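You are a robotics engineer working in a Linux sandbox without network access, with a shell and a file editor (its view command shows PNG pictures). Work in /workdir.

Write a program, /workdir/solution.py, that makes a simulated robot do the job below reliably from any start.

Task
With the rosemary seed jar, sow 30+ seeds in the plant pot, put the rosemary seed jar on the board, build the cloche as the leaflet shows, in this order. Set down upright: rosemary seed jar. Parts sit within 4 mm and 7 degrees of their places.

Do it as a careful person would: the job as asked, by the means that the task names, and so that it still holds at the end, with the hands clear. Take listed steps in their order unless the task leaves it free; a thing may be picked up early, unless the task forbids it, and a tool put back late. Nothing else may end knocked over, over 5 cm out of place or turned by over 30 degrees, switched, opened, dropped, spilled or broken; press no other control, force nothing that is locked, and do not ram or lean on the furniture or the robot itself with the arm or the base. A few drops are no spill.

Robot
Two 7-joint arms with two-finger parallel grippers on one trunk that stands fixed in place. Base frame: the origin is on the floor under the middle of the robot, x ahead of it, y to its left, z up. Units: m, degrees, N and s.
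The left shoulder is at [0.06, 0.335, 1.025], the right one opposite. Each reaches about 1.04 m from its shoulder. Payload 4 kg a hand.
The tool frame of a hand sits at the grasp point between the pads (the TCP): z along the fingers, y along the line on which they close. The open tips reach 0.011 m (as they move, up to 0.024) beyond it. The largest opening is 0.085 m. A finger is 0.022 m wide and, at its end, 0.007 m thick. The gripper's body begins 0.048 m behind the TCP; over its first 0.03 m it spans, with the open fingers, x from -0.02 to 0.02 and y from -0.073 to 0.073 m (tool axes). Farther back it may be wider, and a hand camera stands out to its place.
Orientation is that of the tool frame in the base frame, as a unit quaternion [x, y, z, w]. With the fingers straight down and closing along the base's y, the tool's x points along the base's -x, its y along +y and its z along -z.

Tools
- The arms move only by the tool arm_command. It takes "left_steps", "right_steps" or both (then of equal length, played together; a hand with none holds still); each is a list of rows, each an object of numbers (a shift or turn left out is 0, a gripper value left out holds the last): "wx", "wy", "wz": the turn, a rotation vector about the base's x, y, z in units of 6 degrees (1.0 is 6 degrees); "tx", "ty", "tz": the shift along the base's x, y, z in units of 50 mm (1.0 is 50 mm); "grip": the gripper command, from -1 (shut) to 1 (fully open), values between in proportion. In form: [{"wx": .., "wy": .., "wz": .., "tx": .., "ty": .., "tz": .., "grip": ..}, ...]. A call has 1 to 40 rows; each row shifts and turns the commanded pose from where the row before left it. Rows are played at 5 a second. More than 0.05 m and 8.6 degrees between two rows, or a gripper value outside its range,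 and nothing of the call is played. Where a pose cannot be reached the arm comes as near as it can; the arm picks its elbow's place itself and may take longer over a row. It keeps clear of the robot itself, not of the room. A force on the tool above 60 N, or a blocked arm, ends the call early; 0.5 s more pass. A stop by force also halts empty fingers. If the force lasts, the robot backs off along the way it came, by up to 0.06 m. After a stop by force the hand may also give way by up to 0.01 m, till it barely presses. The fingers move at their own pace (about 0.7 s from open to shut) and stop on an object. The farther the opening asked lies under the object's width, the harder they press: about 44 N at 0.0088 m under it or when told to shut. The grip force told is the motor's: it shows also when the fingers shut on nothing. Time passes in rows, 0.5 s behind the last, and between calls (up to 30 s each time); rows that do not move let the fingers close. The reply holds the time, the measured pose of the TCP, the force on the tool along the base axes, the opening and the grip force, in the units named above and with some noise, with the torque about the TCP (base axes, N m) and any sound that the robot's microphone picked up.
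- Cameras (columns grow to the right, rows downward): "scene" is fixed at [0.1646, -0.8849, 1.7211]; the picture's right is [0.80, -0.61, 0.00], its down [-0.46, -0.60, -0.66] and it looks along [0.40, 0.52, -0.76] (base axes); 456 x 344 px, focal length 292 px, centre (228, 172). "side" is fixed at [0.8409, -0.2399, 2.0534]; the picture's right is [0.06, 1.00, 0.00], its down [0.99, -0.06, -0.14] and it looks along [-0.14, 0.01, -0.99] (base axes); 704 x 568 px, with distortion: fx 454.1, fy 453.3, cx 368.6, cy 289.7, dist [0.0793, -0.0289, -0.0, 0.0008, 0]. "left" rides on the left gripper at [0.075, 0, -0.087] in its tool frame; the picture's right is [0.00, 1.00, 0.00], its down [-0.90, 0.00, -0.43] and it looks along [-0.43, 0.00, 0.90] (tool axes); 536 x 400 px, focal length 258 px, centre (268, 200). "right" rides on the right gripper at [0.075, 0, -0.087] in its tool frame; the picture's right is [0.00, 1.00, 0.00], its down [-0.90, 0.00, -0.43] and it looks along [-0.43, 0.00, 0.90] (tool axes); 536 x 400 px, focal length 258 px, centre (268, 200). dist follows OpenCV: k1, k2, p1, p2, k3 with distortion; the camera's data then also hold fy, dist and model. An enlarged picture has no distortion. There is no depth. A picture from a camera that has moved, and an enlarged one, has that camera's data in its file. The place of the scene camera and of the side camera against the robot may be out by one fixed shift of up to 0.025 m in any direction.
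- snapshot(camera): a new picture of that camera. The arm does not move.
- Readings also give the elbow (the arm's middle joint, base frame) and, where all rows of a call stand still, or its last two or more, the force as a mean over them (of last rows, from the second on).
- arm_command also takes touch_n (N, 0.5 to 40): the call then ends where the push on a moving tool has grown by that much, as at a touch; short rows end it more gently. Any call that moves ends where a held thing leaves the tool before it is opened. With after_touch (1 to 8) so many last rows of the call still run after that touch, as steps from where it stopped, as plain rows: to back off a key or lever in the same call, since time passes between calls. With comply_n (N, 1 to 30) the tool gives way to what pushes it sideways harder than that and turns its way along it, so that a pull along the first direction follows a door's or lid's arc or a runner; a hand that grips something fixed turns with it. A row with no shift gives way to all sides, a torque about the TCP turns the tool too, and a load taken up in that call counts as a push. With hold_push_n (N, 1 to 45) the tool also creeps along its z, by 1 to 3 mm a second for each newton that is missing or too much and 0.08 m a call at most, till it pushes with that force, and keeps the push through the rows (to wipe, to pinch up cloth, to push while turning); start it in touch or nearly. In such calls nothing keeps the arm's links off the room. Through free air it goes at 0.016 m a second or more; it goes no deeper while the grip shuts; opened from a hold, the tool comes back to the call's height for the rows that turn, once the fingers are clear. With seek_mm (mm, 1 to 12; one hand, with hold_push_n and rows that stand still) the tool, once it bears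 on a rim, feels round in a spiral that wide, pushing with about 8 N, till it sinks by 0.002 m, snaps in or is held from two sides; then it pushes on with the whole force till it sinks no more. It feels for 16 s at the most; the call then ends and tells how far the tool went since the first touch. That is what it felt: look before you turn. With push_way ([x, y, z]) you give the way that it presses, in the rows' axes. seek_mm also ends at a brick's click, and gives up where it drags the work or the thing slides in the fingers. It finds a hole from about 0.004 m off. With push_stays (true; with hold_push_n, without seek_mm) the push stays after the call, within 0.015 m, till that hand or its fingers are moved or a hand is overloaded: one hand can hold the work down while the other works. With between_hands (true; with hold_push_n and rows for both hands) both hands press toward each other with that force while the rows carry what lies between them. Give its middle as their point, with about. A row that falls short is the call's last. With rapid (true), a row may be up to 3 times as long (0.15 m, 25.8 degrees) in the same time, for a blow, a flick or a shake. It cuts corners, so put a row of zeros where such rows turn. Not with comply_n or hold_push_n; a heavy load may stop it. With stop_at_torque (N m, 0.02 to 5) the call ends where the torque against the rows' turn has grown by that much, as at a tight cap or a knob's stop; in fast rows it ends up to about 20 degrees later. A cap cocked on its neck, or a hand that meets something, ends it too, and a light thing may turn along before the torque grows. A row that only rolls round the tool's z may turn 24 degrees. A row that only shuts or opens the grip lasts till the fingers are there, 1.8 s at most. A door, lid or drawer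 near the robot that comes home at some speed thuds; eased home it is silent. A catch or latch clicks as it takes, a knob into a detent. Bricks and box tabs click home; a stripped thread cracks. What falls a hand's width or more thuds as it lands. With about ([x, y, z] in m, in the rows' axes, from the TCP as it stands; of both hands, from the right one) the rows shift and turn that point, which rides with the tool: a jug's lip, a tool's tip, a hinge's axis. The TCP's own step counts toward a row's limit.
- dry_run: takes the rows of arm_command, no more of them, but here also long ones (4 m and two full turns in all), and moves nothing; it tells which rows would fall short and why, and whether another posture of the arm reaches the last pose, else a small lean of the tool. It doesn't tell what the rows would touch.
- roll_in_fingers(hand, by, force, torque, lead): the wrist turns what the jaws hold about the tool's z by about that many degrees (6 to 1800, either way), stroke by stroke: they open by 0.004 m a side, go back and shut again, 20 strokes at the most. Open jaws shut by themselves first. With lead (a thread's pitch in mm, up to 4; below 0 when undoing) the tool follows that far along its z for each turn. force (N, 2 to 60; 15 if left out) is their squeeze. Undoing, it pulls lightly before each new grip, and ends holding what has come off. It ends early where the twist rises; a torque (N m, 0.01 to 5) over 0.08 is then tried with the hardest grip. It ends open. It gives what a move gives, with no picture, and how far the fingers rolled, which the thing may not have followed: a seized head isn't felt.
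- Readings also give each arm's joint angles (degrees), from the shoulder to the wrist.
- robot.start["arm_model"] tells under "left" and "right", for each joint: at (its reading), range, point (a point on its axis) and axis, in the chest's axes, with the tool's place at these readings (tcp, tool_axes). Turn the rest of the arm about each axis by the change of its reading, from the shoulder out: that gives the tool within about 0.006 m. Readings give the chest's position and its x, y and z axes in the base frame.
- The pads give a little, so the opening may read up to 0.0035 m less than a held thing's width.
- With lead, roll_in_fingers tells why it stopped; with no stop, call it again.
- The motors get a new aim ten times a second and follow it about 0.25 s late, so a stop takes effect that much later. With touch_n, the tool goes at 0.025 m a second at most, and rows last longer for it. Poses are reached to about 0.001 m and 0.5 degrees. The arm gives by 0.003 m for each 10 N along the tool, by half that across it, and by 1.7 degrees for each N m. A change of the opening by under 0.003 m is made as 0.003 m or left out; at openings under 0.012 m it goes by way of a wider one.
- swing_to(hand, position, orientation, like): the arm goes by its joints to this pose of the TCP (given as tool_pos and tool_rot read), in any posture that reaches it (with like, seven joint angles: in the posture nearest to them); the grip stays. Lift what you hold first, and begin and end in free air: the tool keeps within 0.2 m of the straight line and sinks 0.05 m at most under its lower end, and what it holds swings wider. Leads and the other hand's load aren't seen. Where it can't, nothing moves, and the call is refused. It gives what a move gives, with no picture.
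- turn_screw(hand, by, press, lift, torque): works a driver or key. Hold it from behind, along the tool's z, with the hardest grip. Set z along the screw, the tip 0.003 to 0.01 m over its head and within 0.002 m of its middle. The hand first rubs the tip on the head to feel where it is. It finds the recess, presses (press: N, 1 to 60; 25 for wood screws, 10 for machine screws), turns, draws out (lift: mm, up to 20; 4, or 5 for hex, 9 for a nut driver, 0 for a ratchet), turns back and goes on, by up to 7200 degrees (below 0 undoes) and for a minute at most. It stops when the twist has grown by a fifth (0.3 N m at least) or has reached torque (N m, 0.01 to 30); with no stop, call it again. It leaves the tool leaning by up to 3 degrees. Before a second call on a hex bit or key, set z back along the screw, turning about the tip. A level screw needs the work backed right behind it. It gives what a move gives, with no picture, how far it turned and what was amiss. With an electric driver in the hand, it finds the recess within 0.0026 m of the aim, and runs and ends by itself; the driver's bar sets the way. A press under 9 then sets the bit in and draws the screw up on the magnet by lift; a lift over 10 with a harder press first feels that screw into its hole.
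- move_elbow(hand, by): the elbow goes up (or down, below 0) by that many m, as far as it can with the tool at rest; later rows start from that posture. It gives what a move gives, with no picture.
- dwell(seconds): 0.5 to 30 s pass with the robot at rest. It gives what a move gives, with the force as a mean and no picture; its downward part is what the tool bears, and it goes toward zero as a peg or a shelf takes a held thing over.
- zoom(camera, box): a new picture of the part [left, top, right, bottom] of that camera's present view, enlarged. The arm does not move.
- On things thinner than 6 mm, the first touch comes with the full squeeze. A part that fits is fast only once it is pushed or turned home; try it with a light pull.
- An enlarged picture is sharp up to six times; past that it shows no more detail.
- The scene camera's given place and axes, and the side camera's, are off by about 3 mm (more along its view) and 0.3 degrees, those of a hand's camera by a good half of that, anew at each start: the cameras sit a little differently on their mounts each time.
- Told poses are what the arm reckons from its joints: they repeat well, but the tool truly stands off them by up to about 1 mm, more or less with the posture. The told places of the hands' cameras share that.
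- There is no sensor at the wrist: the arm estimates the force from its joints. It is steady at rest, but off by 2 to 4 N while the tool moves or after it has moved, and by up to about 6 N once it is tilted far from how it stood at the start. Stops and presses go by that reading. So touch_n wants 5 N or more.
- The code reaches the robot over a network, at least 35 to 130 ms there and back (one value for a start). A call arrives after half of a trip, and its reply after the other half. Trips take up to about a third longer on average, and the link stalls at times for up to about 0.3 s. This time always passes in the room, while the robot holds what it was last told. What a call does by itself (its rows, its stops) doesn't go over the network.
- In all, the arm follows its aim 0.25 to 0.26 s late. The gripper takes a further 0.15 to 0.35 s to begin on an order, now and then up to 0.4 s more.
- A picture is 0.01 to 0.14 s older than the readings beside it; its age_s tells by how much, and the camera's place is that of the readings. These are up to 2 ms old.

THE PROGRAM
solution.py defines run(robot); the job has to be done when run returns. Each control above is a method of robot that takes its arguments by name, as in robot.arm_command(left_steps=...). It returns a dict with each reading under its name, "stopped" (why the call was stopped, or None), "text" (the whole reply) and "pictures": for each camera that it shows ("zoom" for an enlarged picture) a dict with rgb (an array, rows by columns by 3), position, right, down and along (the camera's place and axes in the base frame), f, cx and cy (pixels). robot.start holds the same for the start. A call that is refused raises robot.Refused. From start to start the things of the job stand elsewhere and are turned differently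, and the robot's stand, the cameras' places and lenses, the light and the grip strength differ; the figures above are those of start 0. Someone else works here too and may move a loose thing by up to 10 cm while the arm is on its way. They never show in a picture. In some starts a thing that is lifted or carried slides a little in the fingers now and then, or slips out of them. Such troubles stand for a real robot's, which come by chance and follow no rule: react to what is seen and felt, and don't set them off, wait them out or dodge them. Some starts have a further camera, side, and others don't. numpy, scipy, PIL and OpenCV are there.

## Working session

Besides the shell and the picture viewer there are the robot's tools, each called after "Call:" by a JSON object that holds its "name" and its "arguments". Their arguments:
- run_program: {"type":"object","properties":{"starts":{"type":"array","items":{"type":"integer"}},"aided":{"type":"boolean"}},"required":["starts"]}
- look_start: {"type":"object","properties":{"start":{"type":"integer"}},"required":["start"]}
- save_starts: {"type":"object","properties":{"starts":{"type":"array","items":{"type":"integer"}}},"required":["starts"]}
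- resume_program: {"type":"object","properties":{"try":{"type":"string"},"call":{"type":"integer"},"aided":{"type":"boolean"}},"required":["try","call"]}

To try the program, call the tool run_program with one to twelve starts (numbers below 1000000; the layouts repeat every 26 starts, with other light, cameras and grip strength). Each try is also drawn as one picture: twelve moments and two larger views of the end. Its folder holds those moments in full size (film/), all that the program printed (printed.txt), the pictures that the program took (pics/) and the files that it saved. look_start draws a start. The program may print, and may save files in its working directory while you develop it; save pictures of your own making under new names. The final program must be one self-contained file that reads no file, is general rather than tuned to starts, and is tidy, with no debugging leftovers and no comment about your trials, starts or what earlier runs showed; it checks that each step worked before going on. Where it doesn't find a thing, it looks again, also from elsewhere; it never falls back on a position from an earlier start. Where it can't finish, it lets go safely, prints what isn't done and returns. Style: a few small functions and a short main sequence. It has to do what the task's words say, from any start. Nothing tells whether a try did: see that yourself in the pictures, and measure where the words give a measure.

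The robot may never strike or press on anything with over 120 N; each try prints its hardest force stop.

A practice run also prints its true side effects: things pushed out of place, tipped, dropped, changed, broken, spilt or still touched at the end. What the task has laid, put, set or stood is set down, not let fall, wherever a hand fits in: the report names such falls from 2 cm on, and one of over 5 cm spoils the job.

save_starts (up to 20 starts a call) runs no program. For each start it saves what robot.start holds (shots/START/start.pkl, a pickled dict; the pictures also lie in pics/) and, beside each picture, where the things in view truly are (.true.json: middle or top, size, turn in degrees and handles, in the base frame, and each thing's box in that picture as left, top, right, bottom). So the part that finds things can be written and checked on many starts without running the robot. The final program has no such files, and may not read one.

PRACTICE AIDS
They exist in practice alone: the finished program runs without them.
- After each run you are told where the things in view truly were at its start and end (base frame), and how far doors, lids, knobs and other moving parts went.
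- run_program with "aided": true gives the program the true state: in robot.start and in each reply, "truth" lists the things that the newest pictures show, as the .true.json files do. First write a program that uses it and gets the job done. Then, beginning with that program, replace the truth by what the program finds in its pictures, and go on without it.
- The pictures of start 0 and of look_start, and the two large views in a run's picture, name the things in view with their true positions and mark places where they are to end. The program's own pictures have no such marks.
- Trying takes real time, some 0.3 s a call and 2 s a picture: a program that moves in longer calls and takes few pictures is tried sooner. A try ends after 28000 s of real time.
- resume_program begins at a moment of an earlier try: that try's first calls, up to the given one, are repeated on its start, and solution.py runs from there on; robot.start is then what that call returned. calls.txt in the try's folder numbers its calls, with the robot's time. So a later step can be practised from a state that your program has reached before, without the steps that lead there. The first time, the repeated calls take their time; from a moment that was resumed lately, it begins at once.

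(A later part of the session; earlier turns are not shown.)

```bash
cd /workdir; cat build.sh; cat src/a_base.py src/b_arm.py
```

```text
cd /workdir; cat src/a_base.py src/b_arm.py src/c_eyes.py src/d_paths.py src/e_steps.py > w/clean.py
if [ "$1" = clean ]; then cp w/clean.py solution.py; else cat w/clean.py src/y_dev.py > solution.py; fi
python -c "import ast;ast.parse(open('solution.py').read())"; wc -l w/clean.py
"""Sow rosemary from its jar, put the jar on the board and build the cloche."""
import itertools
from collections import namedtuple
from contextlib import suppress

import cv2
import numpy as np
from scipy.ndimage import gaussian_filter, map_coordinates
from scipy.spatial.transform import Rotation as Rot

X, Y, Z = np.eye(3)
MAT, BOARD, JAR_ALOFT, HIGH = 0.803, 0.808, 1.012, 1.16
SOCKET_RADIUS, SOCKET_TOP, DISH_FLOOR, POT_SEAT, PLUG_SEAT = 0.0585, 0.031, 0.007, 0.027, 0.174
RODS, ROD_LENGTH, ROD_OFFSET, HOLDER_FLOOR, HOLDER_TOP = ('stake', 'thermometer'), 0.115, 0.0452, 0.004, 0.029
SEEDS_WANTED, SEED_AREA = 30, 0.8e-6
POT_PACE = 0.005  # per row; any faster, and the squeezed pot may lose soil

# Each thing as a stack of upright cylinders: radius and top above its foot.
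SHAPES = {
    'dish': [(0.084, 0.022), (0.044, 0.037)],
    'pot': [(0.051, 0.085)],
    'jar': [(0.020, 0.086)],
    'dome': [(0.076, 0.125), (0.062, 0.148), (0.042, 0.160), (0.020, 0.186)],
    'plug': [(0.019, 0.025)],
    'stake': [(0.012, 0.115)],
    'thermometer': [(0.010, 0.115)],
}

# How each thing is held: the point of its axis `height` above its foot lies on the pads, `reach` beyond the TCP.
# The fingers come at `opening`, are told to go to `squeeze` and have lost the thing under `empty`.
Grip = namedtuple('Grip', 'height reach leans roll opening squeeze empty standoff')
GRIPS = {
    'jar': Grip(0.048, 0.0, (70,), 180, 0.085, 0.034, 0.036, 0.09),
    'pot': Grip(0.044, 0.004, (70,), 180, 0.085, 0.0765, 0.07, 0.11),
    'stake': Grip(0.114, 0.0115, (20, 35), 0, 0.035, 0.0, 0.0015, 0.07),
    'thermometer': Grip(0.114, 0.0115, (20, 35, 50), 0, 0.035, 0.0, 0.008, 0.07),
    'dome': Grip(0.176, 0.011, (20, 32, 45), 0, 0.070, 0.028, 0.033, 0.07),
    'plug': Grip(0.023, 0.015, (15, 28, 40), 0, 0.050, 0.028, 0.033, 0.08),
}
FINGERTIP = (0.007, 0, 0.023)

# What each thing goes into or onto, and how high above that one's foot its own foot ends.
SEATS = {'jar': ('board', 0.0), 'pot': ('dish', POT_SEAT), 'stake': ('dish', DISH_FLOOR),
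         'thermometer': ('dish', DISH_FLOOR), 'dome': ('dish', DISH_FLOOR), 'plug': ('dome', PLUG_SEAT)}


class Setback(Exception):
    """Something slipped, was shifted or was in the way; the step may be tried again."""


class Trouble(Exception):
    """A step cannot be done."""


def heading(yaw):
    return np.array([np.cos(np.radians(yaw)), np.sin(np.radians(yaw)), 0.0])


def bearing(way):
    return np.degrees(np.arctan2(way[..., 1], way[..., 0]))


def at_height(p, z):
    return np.array([p[0], p[1], z])


def apart(a, b):
    return float(np.hypot(a[0] - b[0], a[1] - b[1]))


def attitude(yaw, lean, roll=0.0):
    """Fingers `lean` degrees ahead of straight down; roll 0 has the camera below, 180 on top."""
    return Rot.from_euler('ZYZ', [yaw, 180 - lean, roll], degrees=True)


# ---------------------------------------------------------------- the arms

# A held thing, with its foot and its axis in the tool frame.
Load = namedtuple('Load', 'name foot axis')


def hand_balls(opening):
    """The hand as balls in its tool frame: x, y, z and radius."""
    pad, tip, knuckle = opening / 2 + 0.004, 0.024 - 1.8 * opening ** 2, 0.047 + 0.13 * opening
    finger = [(0.007, pad, tip - 0.005, 0.006), (-0.007, pad, tip - 0.005, 0.006), (0, pad, tip - 0.022, 0.011),
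              (0, pad + 0.001, tip - 0.04, 0.016), (0, 0.030 + 0.33 * opening, -0.050, 0.020),
              (0, knuckle, -0.080, 0.020), (0.060, 0.022, -0.156, 0.028)]
    body = [(0.082, 0, -0.100, 0.024), (-0.038, 0, -0.104, 0.025), (0, 0, -0.072, 0.025), (0, 0, -0.115, 0.040)]
    wrist = [(0, 0, z, 0.046) for z in np.arange(-0.15, -0.32, -0.04)]
    return np.vstack([finger, np.array(finger) * [1, -1, 1, 1], body, wrist])


class Arm:
    """One arm: its readings, its moves, what it holds and a model of its joints."""

    def __init__(self, robot, hand):
        self.robot, self.hand, self.reply = robot, hand, robot.start
        self.side = 1 if hand == 'left' else -1
        model = robot.start['arm_model'][hand]
        axes, chest = np.array(robot.start['chest axes']), np.array(robot.start['chest position'])
        self.zero, self.limits = np.radians(model['at']), np.radians(model['range'])
        self.points = np.vstack([model['point'], model['tcp']]) @ axes + chest
        self.axes = np.array(model['axis']) @ axes
        self.axes /= np.linalg.norm(self.axes, axis=1, keepdims=True)
        self.tool = Rot.from_matrix((np.array(model['tool_axes']) @ axes).T).as_matrix()
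        self.aim = self.pos, self.rot
        self.camera, self.load, self.taken_as = Camera(self), None, None

    def read(self, name):
        return np.array(self.reply[f'{self.hand}_{name}'])

    @property
    def pos(self):
        return self.read('tool_pos')

    @property
    def rot(self):
        return Rot.from_quat(self.read('tool_rot'))

    @property
    def joints(self):
        return np.radians(self.read('joint angles'))

    @property
    def foot(self):
        """Where the foot of the held thing is."""
        return self.pos + self.rot.apply(self.load.foot)

    def hold(self, name, foot, axis):
        self.load = Load(name, *self.rot.inv().apply([foot - self.pos, axis]))

    def chain(self, q):
        """Joint points with the TCP, joint axes and tool rotation, for many postures at once."""
        turn, shift = np.tile(np.eye(3), (len(q), 1, 1)), np.zeros((len(q), 3))
        points, axes = [], []
        for i in range(7):
            points.append(turn @ self.points[i] + shift)
            axes.append(turn @ self.axes[i])
            turn = turn @ Rot.from_rotvec(np.outer(q[:, i] - self.zero[i], self.axes[i])).as_matrix()
            shift = points[-1] - turn @ self.points[i]
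        points.append(turn @ self.points[7] + shift)
        return np.stack(points, 1), np.stack(axes, 1), turn @ self.tool

    def solve(self, q, pos, rot, rounds):
        """Least joint motion from q toward the poses; gives the postures and how far they miss."""
        for _ in range(rounds):
            points, axes, tool = self.chain(q)
            twist = Rot.from_matrix(rot.as_matrix() @ tool.transpose(0, 2, 1)).as_rotvec()
            miss = np.hstack([pos - points[:, 7], twist])
            jac = np.concatenate([np.cross(axes, points[:, 7:] - points[:, :7]), axes], 2)
            step = (jac @ np.linalg.solve(jac.transpose(0, 2, 1) @ jac + 2e-4 * np.eye(6), miss[..., None]))[..., 0]
            step /= np.maximum(1, np.abs(step).max(1, keepdims=True) / 0.4)
            q = np.clip(q + step, *self.limits.T)
        return q, np.linalg.norm(miss * [1, 1, 1, 0.2, 0.2, 0.2], axis=1)

    def balls(self, q, hand):
        """Centres and radii of balls that cover the hand and the arm."""
        points, _, tool = self.chain(q)
        forearm = points[:, 3:4] + np.linspace(0, 1, 7)[:, None] * (points[:, 5:6] - points[:, 3:4])
        centres = np.hstack([points[:, 7:] + hand[:, :3] @ tool.transpose(0, 2, 1), forearm])
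        return centres, np.r_[hand[:, 3], [0.06] * 7]

    def send(self, rows, **options):
        """Plays rows; where the tool is stopped or falls short, the robot aims at where it is, and so does this arm."""
        for first in range(0, len(rows), 40):
            self.reply = self.robot.arm_command(**{self.hand + '_steps': rows[first:first + 40]}, **options)
            if self.reply['stopped']:
                break
        off = np.linalg.norm(self.pos - self.aim[0]) > 0.005 or (self.rot * self.aim[1].inv()).magnitude() > 0.035
        if off or self.reply['stopped']:
            self.aim = self.pos, self.rot
        return self.reply['stopped']

    def move(self, pos, rot=None, step=0.03, turn=6.0, **options):
        """A straight line to a pose, eased in and out; gives the reason if the call was stopped."""
        rot = self.aim[1] if rot is None else rot
        step = min(step, POT_PACE) if self.load and self.load.name == 'pot' else step
        shift, twist = pos - self.aim[0], (rot * self.aim[1].inv()).as_rotvec(degrees=True)
        time = np.linspace(0, 1, 2 + int(1.5 * max(np.linalg.norm(shift) / step, np.linalg.norm(twist) / turn)))
        rows = np.outer(np.diff(time ** 2 * (3 - 2 * time)), np.r_[shift / 0.05, twist / 6])
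        self.aim = pos, rot
        return self.send([dict(zip(('tx', 'ty', 'tz', 'wx', 'wy', 'wz'), row)) for row in rows.tolist()], **options)

    def shift(self, by, **options):
        return self.move(self.aim[0] + by, **options)

    def grip(self, opening):
        self.send([{'grip': float(np.clip(opening / 0.0425 - 1, -1, 1))}])

    def wait(self, seconds):
        self.reply = self.robot.dwell(seconds=seconds)

    def swing(self, pos, rot, posture):
        try:
            self.reply = self.robot.swing_to(hand=self.hand, position=pos.tolist(), orientation=rot.as_quat().tolist(),
                                             like=np.degrees(posture).tolist())
        except self.robot.Refused as refusal:
            raise Setback(f'the arm cannot swing there ({refusal})')
        self.aim = self.pos, self.rot


# ---------------------------------------------------------------- choosing a way

Leg = namedtuple('Leg', 'paths cylinders opening')


def clearance(centres, radii, cylinders):
    """Each ball's gap to the nearest of the cylinders (x, y, radius, top) or to the table."""
    sideways = np.linalg.norm(centres[..., None, :2] - cylinders[:, :2], axis=-1) - cylinders[:, 2]
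    above = centres[..., None, 2] - cylinders[:, 3]
    gaps = np.hypot(np.maximum(sideways, 0), np.maximum(above, 0)).min(-1)
    return np.minimum(gaps, centres[..., 2] - BOARD + 0.02) - radii


def posture_costs(arm, q, miss, leg):
    """Costs for lack of room, of joint travel, of bend in elbow and wrist, and of reach; 10 is too much."""
    def lack(value, wanted):
        return 10 * np.maximum(0, 1 - value / wanted) ** 3
    spare = np.degrees(np.minimum(q - arm.limits[:, 0], arm.limits[:, 1] - q)).min(1)
    gaps = clearance(*arm.balls(q, hand_balls(leg.opening)), leg.cylinders)
    elbow, wrist = np.degrees([q[:, 3], np.abs(q[:, 5])])
    return np.array([(0.7 * lack(gaps, 0.03) + lack(gaps, 0.006)).sum(1), lack(spare, 30),
                     2 * lack(elbow, 55), 0.6 * lack(wrist, 40), (miss / 0.003) ** 2])


def path_cost(arm, q, paths, leg):
    """Plays equally long paths from the postures q; gives the cost of each and the last postures."""
    points, _, tool = arm.chain(q)
    pos, rot, costs = points[:, 7], Rot.from_matrix(tool), []
    for poses in zip(*paths):
        shift = np.array([p for p, _ in poses]) - pos
        twist = (Rot.concatenate([r for _, r in poses]) * rot.inv()).as_rotvec()
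        count = int(1 + max(np.abs(shift).max() / 0.04, np.abs(twist).max() / 0.2))
        for _ in range(count):
            pos, rot = pos + shift / count, Rot.from_rotvec(twist / count) * rot
            q, miss = arm.solve(q, pos, rot, 3)
            costs.append(posture_costs(arm, q, miss, leg))
    return (np.max(costs, 0) + np.mean(costs, 0)).sum(0), q


def first_postures(arm, pos, rot):
    """Distinct elbow-up postures that reach a pose."""
    toward = bearing(pos - 0.31 * rot.apply(Z) - arm.points[1])
    seeds = np.radians([(swivel - toward, 25, swivel, 90, a, b, c) for swivel in (-35, 0, 35)
                        for a in (-110, 0, 110) for b in (-60, 60) for c in (-140, -30, 60, 150)])
    q, miss = arm.solve(seeds, pos, rot, 30)
    kept = []
    for posture in q[(miss < 0.001) & (arm.chain(q)[0][:, 3, 2] > 1.2)]:
        if all(np.abs(posture - other).max() > 0.5 for other in kept):
            kept.append(posture)
    return kept


def best_way(arm, legs, swing):
    """Cheapest path of the first leg that also leaves a way through the later legs.

    A leg has alternative paths, the cylinders to keep clear of and the fingers' opening.
    Gives the cost, the posture to begin in and the path.
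    """
    starts = [(q, path) for path in legs[0].paths for q in (first_postures(arm, *path[0]) if swing else [arm.joints])]
    if not starts:
        return np.inf, None, None
    q, origin = np.array([posture for posture, _ in starts]), np.arange(len(starts))
    on_the_way = [posture_costs(arm, q + share * (arm.joints - q), np.zeros(len(q)), legs[0])[0]
                  for share in np.arange(0, 1, 0.1)]
    effort = 0.05 * np.abs(q - arm.joints).max(1) + swing * np.max(on_the_way, 0)
    cost, q = path_cost(arm, q, [path for _, path in starts], legs[0])
    cost += effort
    for leg in legs[1:]:
        kept = np.argsort(cost)[:20]
        repeated = np.repeat(kept, len(leg.paths))
        more, q = path_cost(arm, q[repeated], leg.paths * len(kept), leg)
        cost, origin = cost[repeated] + more, origin[repeated]
    best = np.argmin(cost)
    return (cost[best], *starts[origin[best]])
```

```bash
cd /workdir; cat src/c_eyes.py
```

```text
# ---------------------------------------------------------------- what things look like

def ring(radius, height, count=32, arc=180, thick=0.0):
    """Outline points of a level circle as rows of place, tangent and the radius of the wire."""
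    a = np.radians(arc) * ((np.arange(count) + 0.5) / count * 2 - 1)
    cos, sin, one = np.cos(a), np.sin(a), np.ones(count)
    return np.c_[radius * cos, radius * sin, height * one, -sin, cos, 0 * one, thick * one]


def line(start, end, count=8, thick=0.0):
    way, share = np.subtract(end, start), (np.arange(count) + 0.5) / count
    return np.c_[start + np.outer(share, way), np.tile(way / np.linalg.norm(way), (count, 1)), thick * np.ones(count)]


def flanks(low, high, radii, count=8):
    """The two sides of an upright cylinder or cone."""
    return np.vstack([line(low * Z, high * Z, count, side * np.linspace(*radii, count)) for side in (1, -1)])


def frame(half_x, half_y, height, counts):
    corners = [(x * half_x, y * half_y, height) for x, y in ((1, -1), (1, 1), (-1, 1), (-1, -1), (1, -1))]
    return np.vstack([line(a, b, count) for a, b, count in zip(corners, corners[1:], 2 * counts)])


def shifted(parts, by):
    return np.vstack(parts) + np.r_[by, 0, 0, 0, 0]


def mirrored(start, end, count, by):
    return np.vstack([line(start, end, count), line(np.multiply(start, by), np.multiply(end, by), count)])


# Outline points, patches (colour and points), the weight of each, and whether the look's x turns to the camera.
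# Each row of `least` is enough to accept it: a share of the outline and of the first patch, which glare may wash out.
Look = namedtuple('Look', 'outline patches weights least round')


def look_of(least, outline, patches=(), is_round=True):
    return Look(np.vstack(outline), [(colour, points[:, :3]) for colour, _, points in patches],
                np.array([1] + [weight for _, weight, _ in patches]), np.atleast_2d(least), is_round)


def tinted(colour, weight, inside, outside):
    return [(colour, weight, np.vstack(inside)), (colour, -weight, outside)]


PADS = [mirrored(start, end, count, (1, -1, 1)) for start, end, count in (
    ((0.011, 0.0441, 0.0082), (0.011, 0.0494, 0.0082), 6), ((0.011, 0.0441, -0.0255), (0.011, 0.0494, -0.0255), 6),
    ((0.011, 0.0442, -0.024), (0.011, 0.0442, 0.008), 10), ((0.011, 0.0493, -0.024), (0.011, 0.0493, 0.008), 10),
    ((0.006, 0.0429, 0.0118), (-0.007, 0.0429, 0.0118), 10), ((-0.0108, 0.0429, -0.024), (-0.0108, 0.0429, 0.006), 16))]
ROUND_SOCKET = [ring(0.008, 0, 24), ring(0.0044, 0, 16)]
SLOT = [frame(0.0077, 0.012, 0, (8, 6)), frame(0.0022, 0.0068, 0, (8, 4))]
POT_RIM = [ring(0.0476, 0.0819, 64, thick=0.002)]
DARK_RIM = tinted('dark', 0.7, ring(0.0476, 0.082), ring(0.0508, 0.083))
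SOIL = [('soil', 0.5, np.vstack([ring(0.012, 0.075, 8), ring(0.025, 0.075, 16)]))]
DISH_RIM = np.vstack([ring(0.0837, 0.0219, 48), ring(0.0789, 0.0219, 48)])
LOOKS = {
    'pads': look_of(0.3, PADS, is_round=False),
    'board': look_of(0.3, [frame(0.28, 0.1, 0, (20, 48))], is_round=False),
    'dish': look_of([(0.42, 0.3), (0.54, 0)], [DISH_RIM, ring(0.0837, 0, 12, 70)],
                    tinted('blue', 0.3, ring(0.072, 0.015, 16), ring(0.105, 0.01, 12))),
    'dish under glass': look_of(0.2, [DISH_RIM[np.abs(DISH_RIM[:, 0]) < 0.045]]),
    'sockets': look_of(0.3, [shifted(ROUND_SOCKET, (SOCKET_RADIUS, 0, SOCKET_TOP)),
                             shifted(SLOT, (-SOCKET_RADIUS, 0, SOCKET_TOP))], is_round=False),
    'stake hole': look_of(0.3, [frame(0.0028, 0.0067, 0, (8, 4))], is_round=False),
    'thermometer hole': look_of(0.4, [ring(0.0034, 0, 16)]),
    'stake socket': look_of(0.3, SLOT, is_round=False),
    'thermometer socket': look_of(0.3, ROUND_SOCKET + [flanks(-0.02, 0, (0.008, 0.008), 4)]),
    'pot': look_of([(0.45, 0.6), (0.65, 0.4)], POT_RIM, SOIL + DARK_RIM, is_round=False),
    'jar': look_of([(0.4, 0.5), (0.58, 0)],
                   [ring(0.0152, 0.070, 40, thick=0.0017), ring(0.0152, 0.070, 24, thick=-0.0017),
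                    flanks(0.004, 0.056, (0.0201, 0.0201))],
                   tinted('green', 0.3, ring(0.0152, 0.071, 16), ring(0.024, 0.071, 8))),
    'dome': look_of([(0.35, 0.3), (0.5, 0)],
                    [ring(0.0189, 0.186), ring(0.0132, 0.186, 24), flanks(0.16, 0.184, (0.0188, 0.0188), 6),
                     ring(0.0733, 0.0027, 24, thick=0.0017), ring(0.0733, 0.0027, 24, thick=-0.0017)],
                    tinted('green', 0.3, [ring(0.016, 0.186, 12), ring(0.018, 0.176, 6, 50)], ring(0.035, 0.18, 12))),
    'plug': look_of([(0.35, 0.3), (0.56, 0)],
                    [ring(0.0177, 0.025), flanks(0.014, 0.024, (0.0188, 0.0188), 4), ring(0.0188, 0.0128, 12, 60)],
                    tinted('yellow', 0.3, [ring(0.015, 0.025, 12), ring(0.018, 0.019, 6, 50)], ring(0.034, 0.02, 12))),
    'holder': look_of(0.35, [frame(0.0198, 0.07, 0.029, (24, 12)), shifted([ring(0.0034, 0.029, 10)], ROD_OFFSET * Y),
                             shifted([frame(0.0028, 0.0067, 0.029, (4, 2))], -ROD_OFFSET * Y)], is_round=False),
    'stake': look_of(0.38, [frame(0.0015, 0.009, 0.115, (8, 4))] + [
        mirrored((0.0015, y, 0.085), (0.0015, y, 0.113), 4, (-1, 1, 1)) for y in (0.009, -0.009)], is_round=False),
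    'thermometer': look_of([(0.46, 0.5), (0.6, 0)], [ring(0.0058, 0.115, 20), flanks(0.095, 0.114, (0.0068, 0.0068))],
                           tinted('red', 0.3, [ring(0.004, 0.115, 4), ring(0.0068, 0.111, 6, 60)],
                                  ring(0.012, 0.115, 12))),
    'held pot': look_of(0.5, POT_RIM, DARK_RIM, is_round=False),
    'held stake': look_of(0.45, [mirrored((0.0015, 0.006, 0.0005), (0.0015, 0.006, 0.025), 10, (-1, 1, 1)),
                                 line((-0.0012, 0.006, 0), (0.0012, 0.006, 0), 10)],
                          tinted('tan', 0.3, line((0, 0.006, 0.0004), (0, 0.006, 0.004)),
                                 line((0, 0.006, -0.0004), (0, 0.006, -0.004))), is_round=False),
    'held thermometer': look_of(0.3, [mirrored((0, 0.0007, 0.0002), (0, 0.0024, 0.004), 10, (1, -1, 1)),
                                      flanks(0.005, 0.064, (0.0025, 0.0025), 12), ring(0.0006, 0.0003, 4, 60),
                                      ring(0.0069, 0.0719, 12, 60), flanks(0.074, 0.09, (0.0069, 0.0069), 4)]),
}
LOOKS.update({'held ' + name: LOOKS[name]._replace(least=np.array([[0.28]])) for name in ('jar', 'dome', 'plug')})
LOOKS['holder from near'] = LOOKS['holder']._replace(least=np.array([[0.25]]))
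LOOKS['jar from afar'] = LOOKS['jar']._replace(least=np.array([[0.57]]))

# Hue with its tolerance in degrees, and the saturation that counts in full.
COLOURS = {'blue': (200, 35, 0.2), 'green': (150, 55, 0.22), 'yellow': (51, 22, 0.5), 'red': (2, 14, 0.45),
           'tan': (35, 20, 0.5)}


# ---------------------------------------------------------------- pictures

def ramp(value, low, high):
    return np.clip((value - low) / (high - low), 0, 1)


class View:
    """A picture with its camera, and its maps of edges and colours."""

    def __init__(self, picture, eye, turn=Rot.identity()):
        self.rgb, self.eye, self.f = picture['rgb'].astype(np.float32), eye, picture['f']
        self.axes = turn.apply([picture['right'], picture['down'], picture['along']])
        self.centre = np.array([picture['cx'], picture['cy']]) - 0.5
        self.maps = {}

    def local(self, points):
        return (points - self.eye) @ self.axes.T

    def pixels(self, local):
        return self.centre + self.f * local[..., :2] / np.maximum(local[..., 2:], 0.01)

    def edges(self):
        """Edge direction as a doubled angle; its length is near 1 on the crest of any clear edge."""
        smooth = cv2.GaussianBlur(np.sqrt(self.rgb), (0, 0), 1.0)
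        dx, dy = (cv2.Scharr(smooth, -1, *order) / 32 for order in ((1, 0), (0, 1)))
        xx, yy, xy = (dx * dx).sum(2), (dy * dy).sum(2), (dx * dy).sum(2)
        floor = 0.02 + 3 * np.percentile(xx + yy, 30)
        return ((xx - yy + 2j * xy) / (cv2.dilate(xx + yy, np.ones((3, 3))) + floor)).astype(np.complex64)

    def soil(self):
        """Where the picture is dark and crumbly."""
        grey = np.sqrt(self.rgb).mean(2)
        crumbs = np.abs(gaussian_filter(grey, 1.5) - gaussian_filter(grey, 4))
        return ramp(gaussian_filter(crumbs, 4), 0.1, 0.2) * ramp(gaussian_filter(grey, 4), 9, 7.5)

    def redness(self):
        return self.rgb[..., 0] - self.rgb[..., 1]

    def grey(self):
        return self.rgb.mean(2)

    def dark(self):
        """Where the picture is dark but for thin glints."""
        return ramp(cv2.morphologyEx(self.grey(), cv2.MORPH_OPEN, np.ones((11, 11))), 80, 50)

    def colour(self, name):
        hue, saturation, value = cv2.split(cv2.cvtColor(cv2.blur(self.rgb, (3, 3)) / 255, cv2.COLOR_RGB2HSV))
        wanted, tolerance, full = COLOURS[name]
        return (ramp(np.abs((hue - wanted + 180) % 360 - 180), tolerance, tolerance / 2)
                * ramp(saturation, 0.6 * full, full) * ramp(value, 0.04, 0.1))

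    def layer(self, name, blur):
        if (name, blur) not in self.maps:
            if blur:
                made = gaussian_filter(self.layer(name, 0), blur) * (np.sqrt(1 + blur) if name == 'edges' else 1)
            else:
                made = self.colour(name) if name in COLOURS else getattr(self, name)()
            self.maps[name, blur] = made
        return self.maps[name, blur]

    def sample(self, name, local, blur=0):
        at = self.pixels(local)
        return map_coordinates(self.layer(name, blur), [at[..., 1], at[..., 0]], order=int(blur < 2))


def turns(poses):
    """The rotations of poses, each given as foot, tilt as a level rotation vector, yaw, and squash along x."""
    return (Rot.from_rotvec(poses[..., 3:6] * [1, 1, 0], degrees=True)
            * Rot.from_rotvec(poses[..., 3:6] * Z, degrees=True))


def placing(view, look, poses):
    """For each pose, the look's axes and its foot in the camera's frame."""
    if look.round:
        poses = np.c_[poses[:, :5], bearing(view.eye - poses[:, :3]), poses[:, 6]]
    axes = view.axes @ turns(poses).as_matrix() * (1 - poses[:, None, 6:] * X)
    return axes.transpose(0, 2, 1), view.local(poses[:, None, :3])


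def outline_at(view, look, axes, feet):
    """The outline's points in the camera's frame, and their normals in the picture as complex numbers."""
    points, wire = look.outline[:, :3] @ axes + feet, look.outline[:, 6:]
    normals = np.cross(points, look.outline[:, 3:6] @ axes)
    square = (normals ** 2).sum(-1, keepdims=True)
    return (points + normals * wire / np.sqrt(np.maximum(square - wire ** 2, 1e-5)),
            normals[..., 0] + 1j * normals[..., 1] + 1e-12)


def match(view, look, poses, blur=0):
    """For each pose, the share of the outline that lies on edges and of each patch that has its colour."""
    axes, feet = placing(view, look, poses)
    points, normals = outline_at(view, look, axes, feet)
    shares = [(view.sample('edges', points, blur) * normals.conj() / normals).real]
    shares += [view.sample(colour, spots @ axes + feet, blur) for colour, spots in look.patches]
    return np.column_stack([share.mean(1) for share in shares])


def fit(view, look, pose, reach, gain=0.0):
    """The best pose near a guess, or None where the look isn't there: a grid search, then differential evolution.

    Each row of reach is the largest change of the pose in one way. The guess stays unless it is beaten by `gain`.
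    """
    size = np.linalg.norm(look.outline[:, :3], axis=1).max()
    spans, step = np.linalg.norm(reach * np.r_[1, 1, 1, np.radians([size] * 3), size], axis=1), 0.001
    while np.prod(2 * np.ceil(spans / step) + 1) > 20000:
        step *= 1.2
    counts = np.ceil(spans / step)
    tries = np.array(list(itertools.product(*[np.arange(-n, n + 1) / n for n in counts])))
    blur, random = 0.1 * step * view.f / max(0.1, view.local(pose[:3])[2]), np.random.default_rng(0)
    for shrink in 0.85 ** np.arange(30):
        scores = match(view, look, pose + tries @ reach, min(2, int(blur * shrink))) @ look.weights
        order = np.argsort(0.02 * (tries ** 2).sum(1) - scores)
        elite = tries[order[:80]]
        a, b, c = random.choice(elite, (3, 800))
        tries = np.vstack([elite, a + 0.6 * (b - c) + 0.3 * shrink * random.normal(size=a.shape) / counts]).clip(-1, 1)
    poses = np.array([pose, pose + elite[0] @ reach])
    shares = match(view, look, poses)
    best = np.argmax(shares @ look.weights + (gain, 0))
    return poses[best] if (shares[best, :look.least.shape[1]] >= look.least).all(1).any() else None


def ways(level=0.0, up=0.0, yaw=0.0, tilt=0.0, pivot=0.0, squash=0.0):
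    """The reach of a fit along the base's axes; it tilts about a point `pivot` above the foot."""
    sizes = np.array([level, level, up, tilt, tilt, yaw, squash])
    reach = np.diag(sizes)
    reach[3, 1], reach[4, 0] = np.radians(tilt) * pivot, -np.radians(tilt) * pivot
    return reach[sizes > 0]


class Camera:
    """A hand's camera; the pads in its first picture tell where on the hand it really sits."""

    def __init__(self, arm):
        self.arm, self.first, self.to_tool = arm, arm.robot.start['pictures'][arm.hand], arm.rot.inv()
        self.size = np.array(self.first['rgb'].shape[1::-1])
        told = self.to_tool.apply(self.first['position'] - arm.pos)
        pads = fit(View(self.first, told, self.to_tool), LOOKS['pads'], np.zeros(7), ways(0.006, 0.008))
        self.mount = told if pads is None else told - pads[:3]

    @property
    def eye(self):
        return self.arm.pos + self.arm.rot.apply(self.mount)

    def enlarge(self, low, high):
        reply = self.arm.robot.zoom(camera=self.arm.hand, box=np.r_[low, high].astype(int).tolist())
        return View(reply['pictures']['zoom'], self.eye)

    def whole(self):
        """The whole view, put together from its four quarters enlarged."""
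        half = self.size // 2
        rows = [[self.enlarge(half * (x, y), half * (x + 1, y + 1)) for x in (0, 1)] for y in (0, 1)]
        view = rows[0][0]
        view.rgb = np.vstack([np.hstack([tile.rgb for tile in row]) for row in rows])
        return view

    def close_up(self, look, poses):
        """A picture that holds the look at all these poses, and the part of the look that is in view."""
        lens = View(self.first, self.eye, self.arm.rot * self.to_tool)
        points = outline_at(lens, look, *placing(lens, look, poses))[0]
        at = lens.pixels(points)
        inside = ((at[0] > 0) & (at[0] < self.size)).all(1)
        if inside.mean() < 0.3:
            return None, None
        at = at[:, inside].reshape(-1, 2).clip(0, self.size)
        least = max(1 / 6, lens.f * 0.08 / np.median(points[..., 2]) / self.size[1])
        box = self.size * np.clip((1.15 * np.ptp(at, axis=0) / self.size).max(), least, 1)
        low = ((at.min(0) + at.max(0) - box) / 2).clip(0, self.size - box)
        return self.enlarge(low, low + box), look._replace(outline=look.outline[inside])

    def measure(self, name, foot, reach, yaw=0.0, axis=Z, squash=0.0, gain=0.0):
        """The pose of a look near a guess, or None where it isn't there."""
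        guess = np.r_[foot, Rot.align_vectors([axis], [Z])[0].as_rotvec(degrees=True)[:2], yaw, squash]
        view, look = self.close_up(LOOKS[name], guess + np.vstack([0 * guess, reach, -reach]))
        return view and fit(view, look, guess, reach, gain)
```

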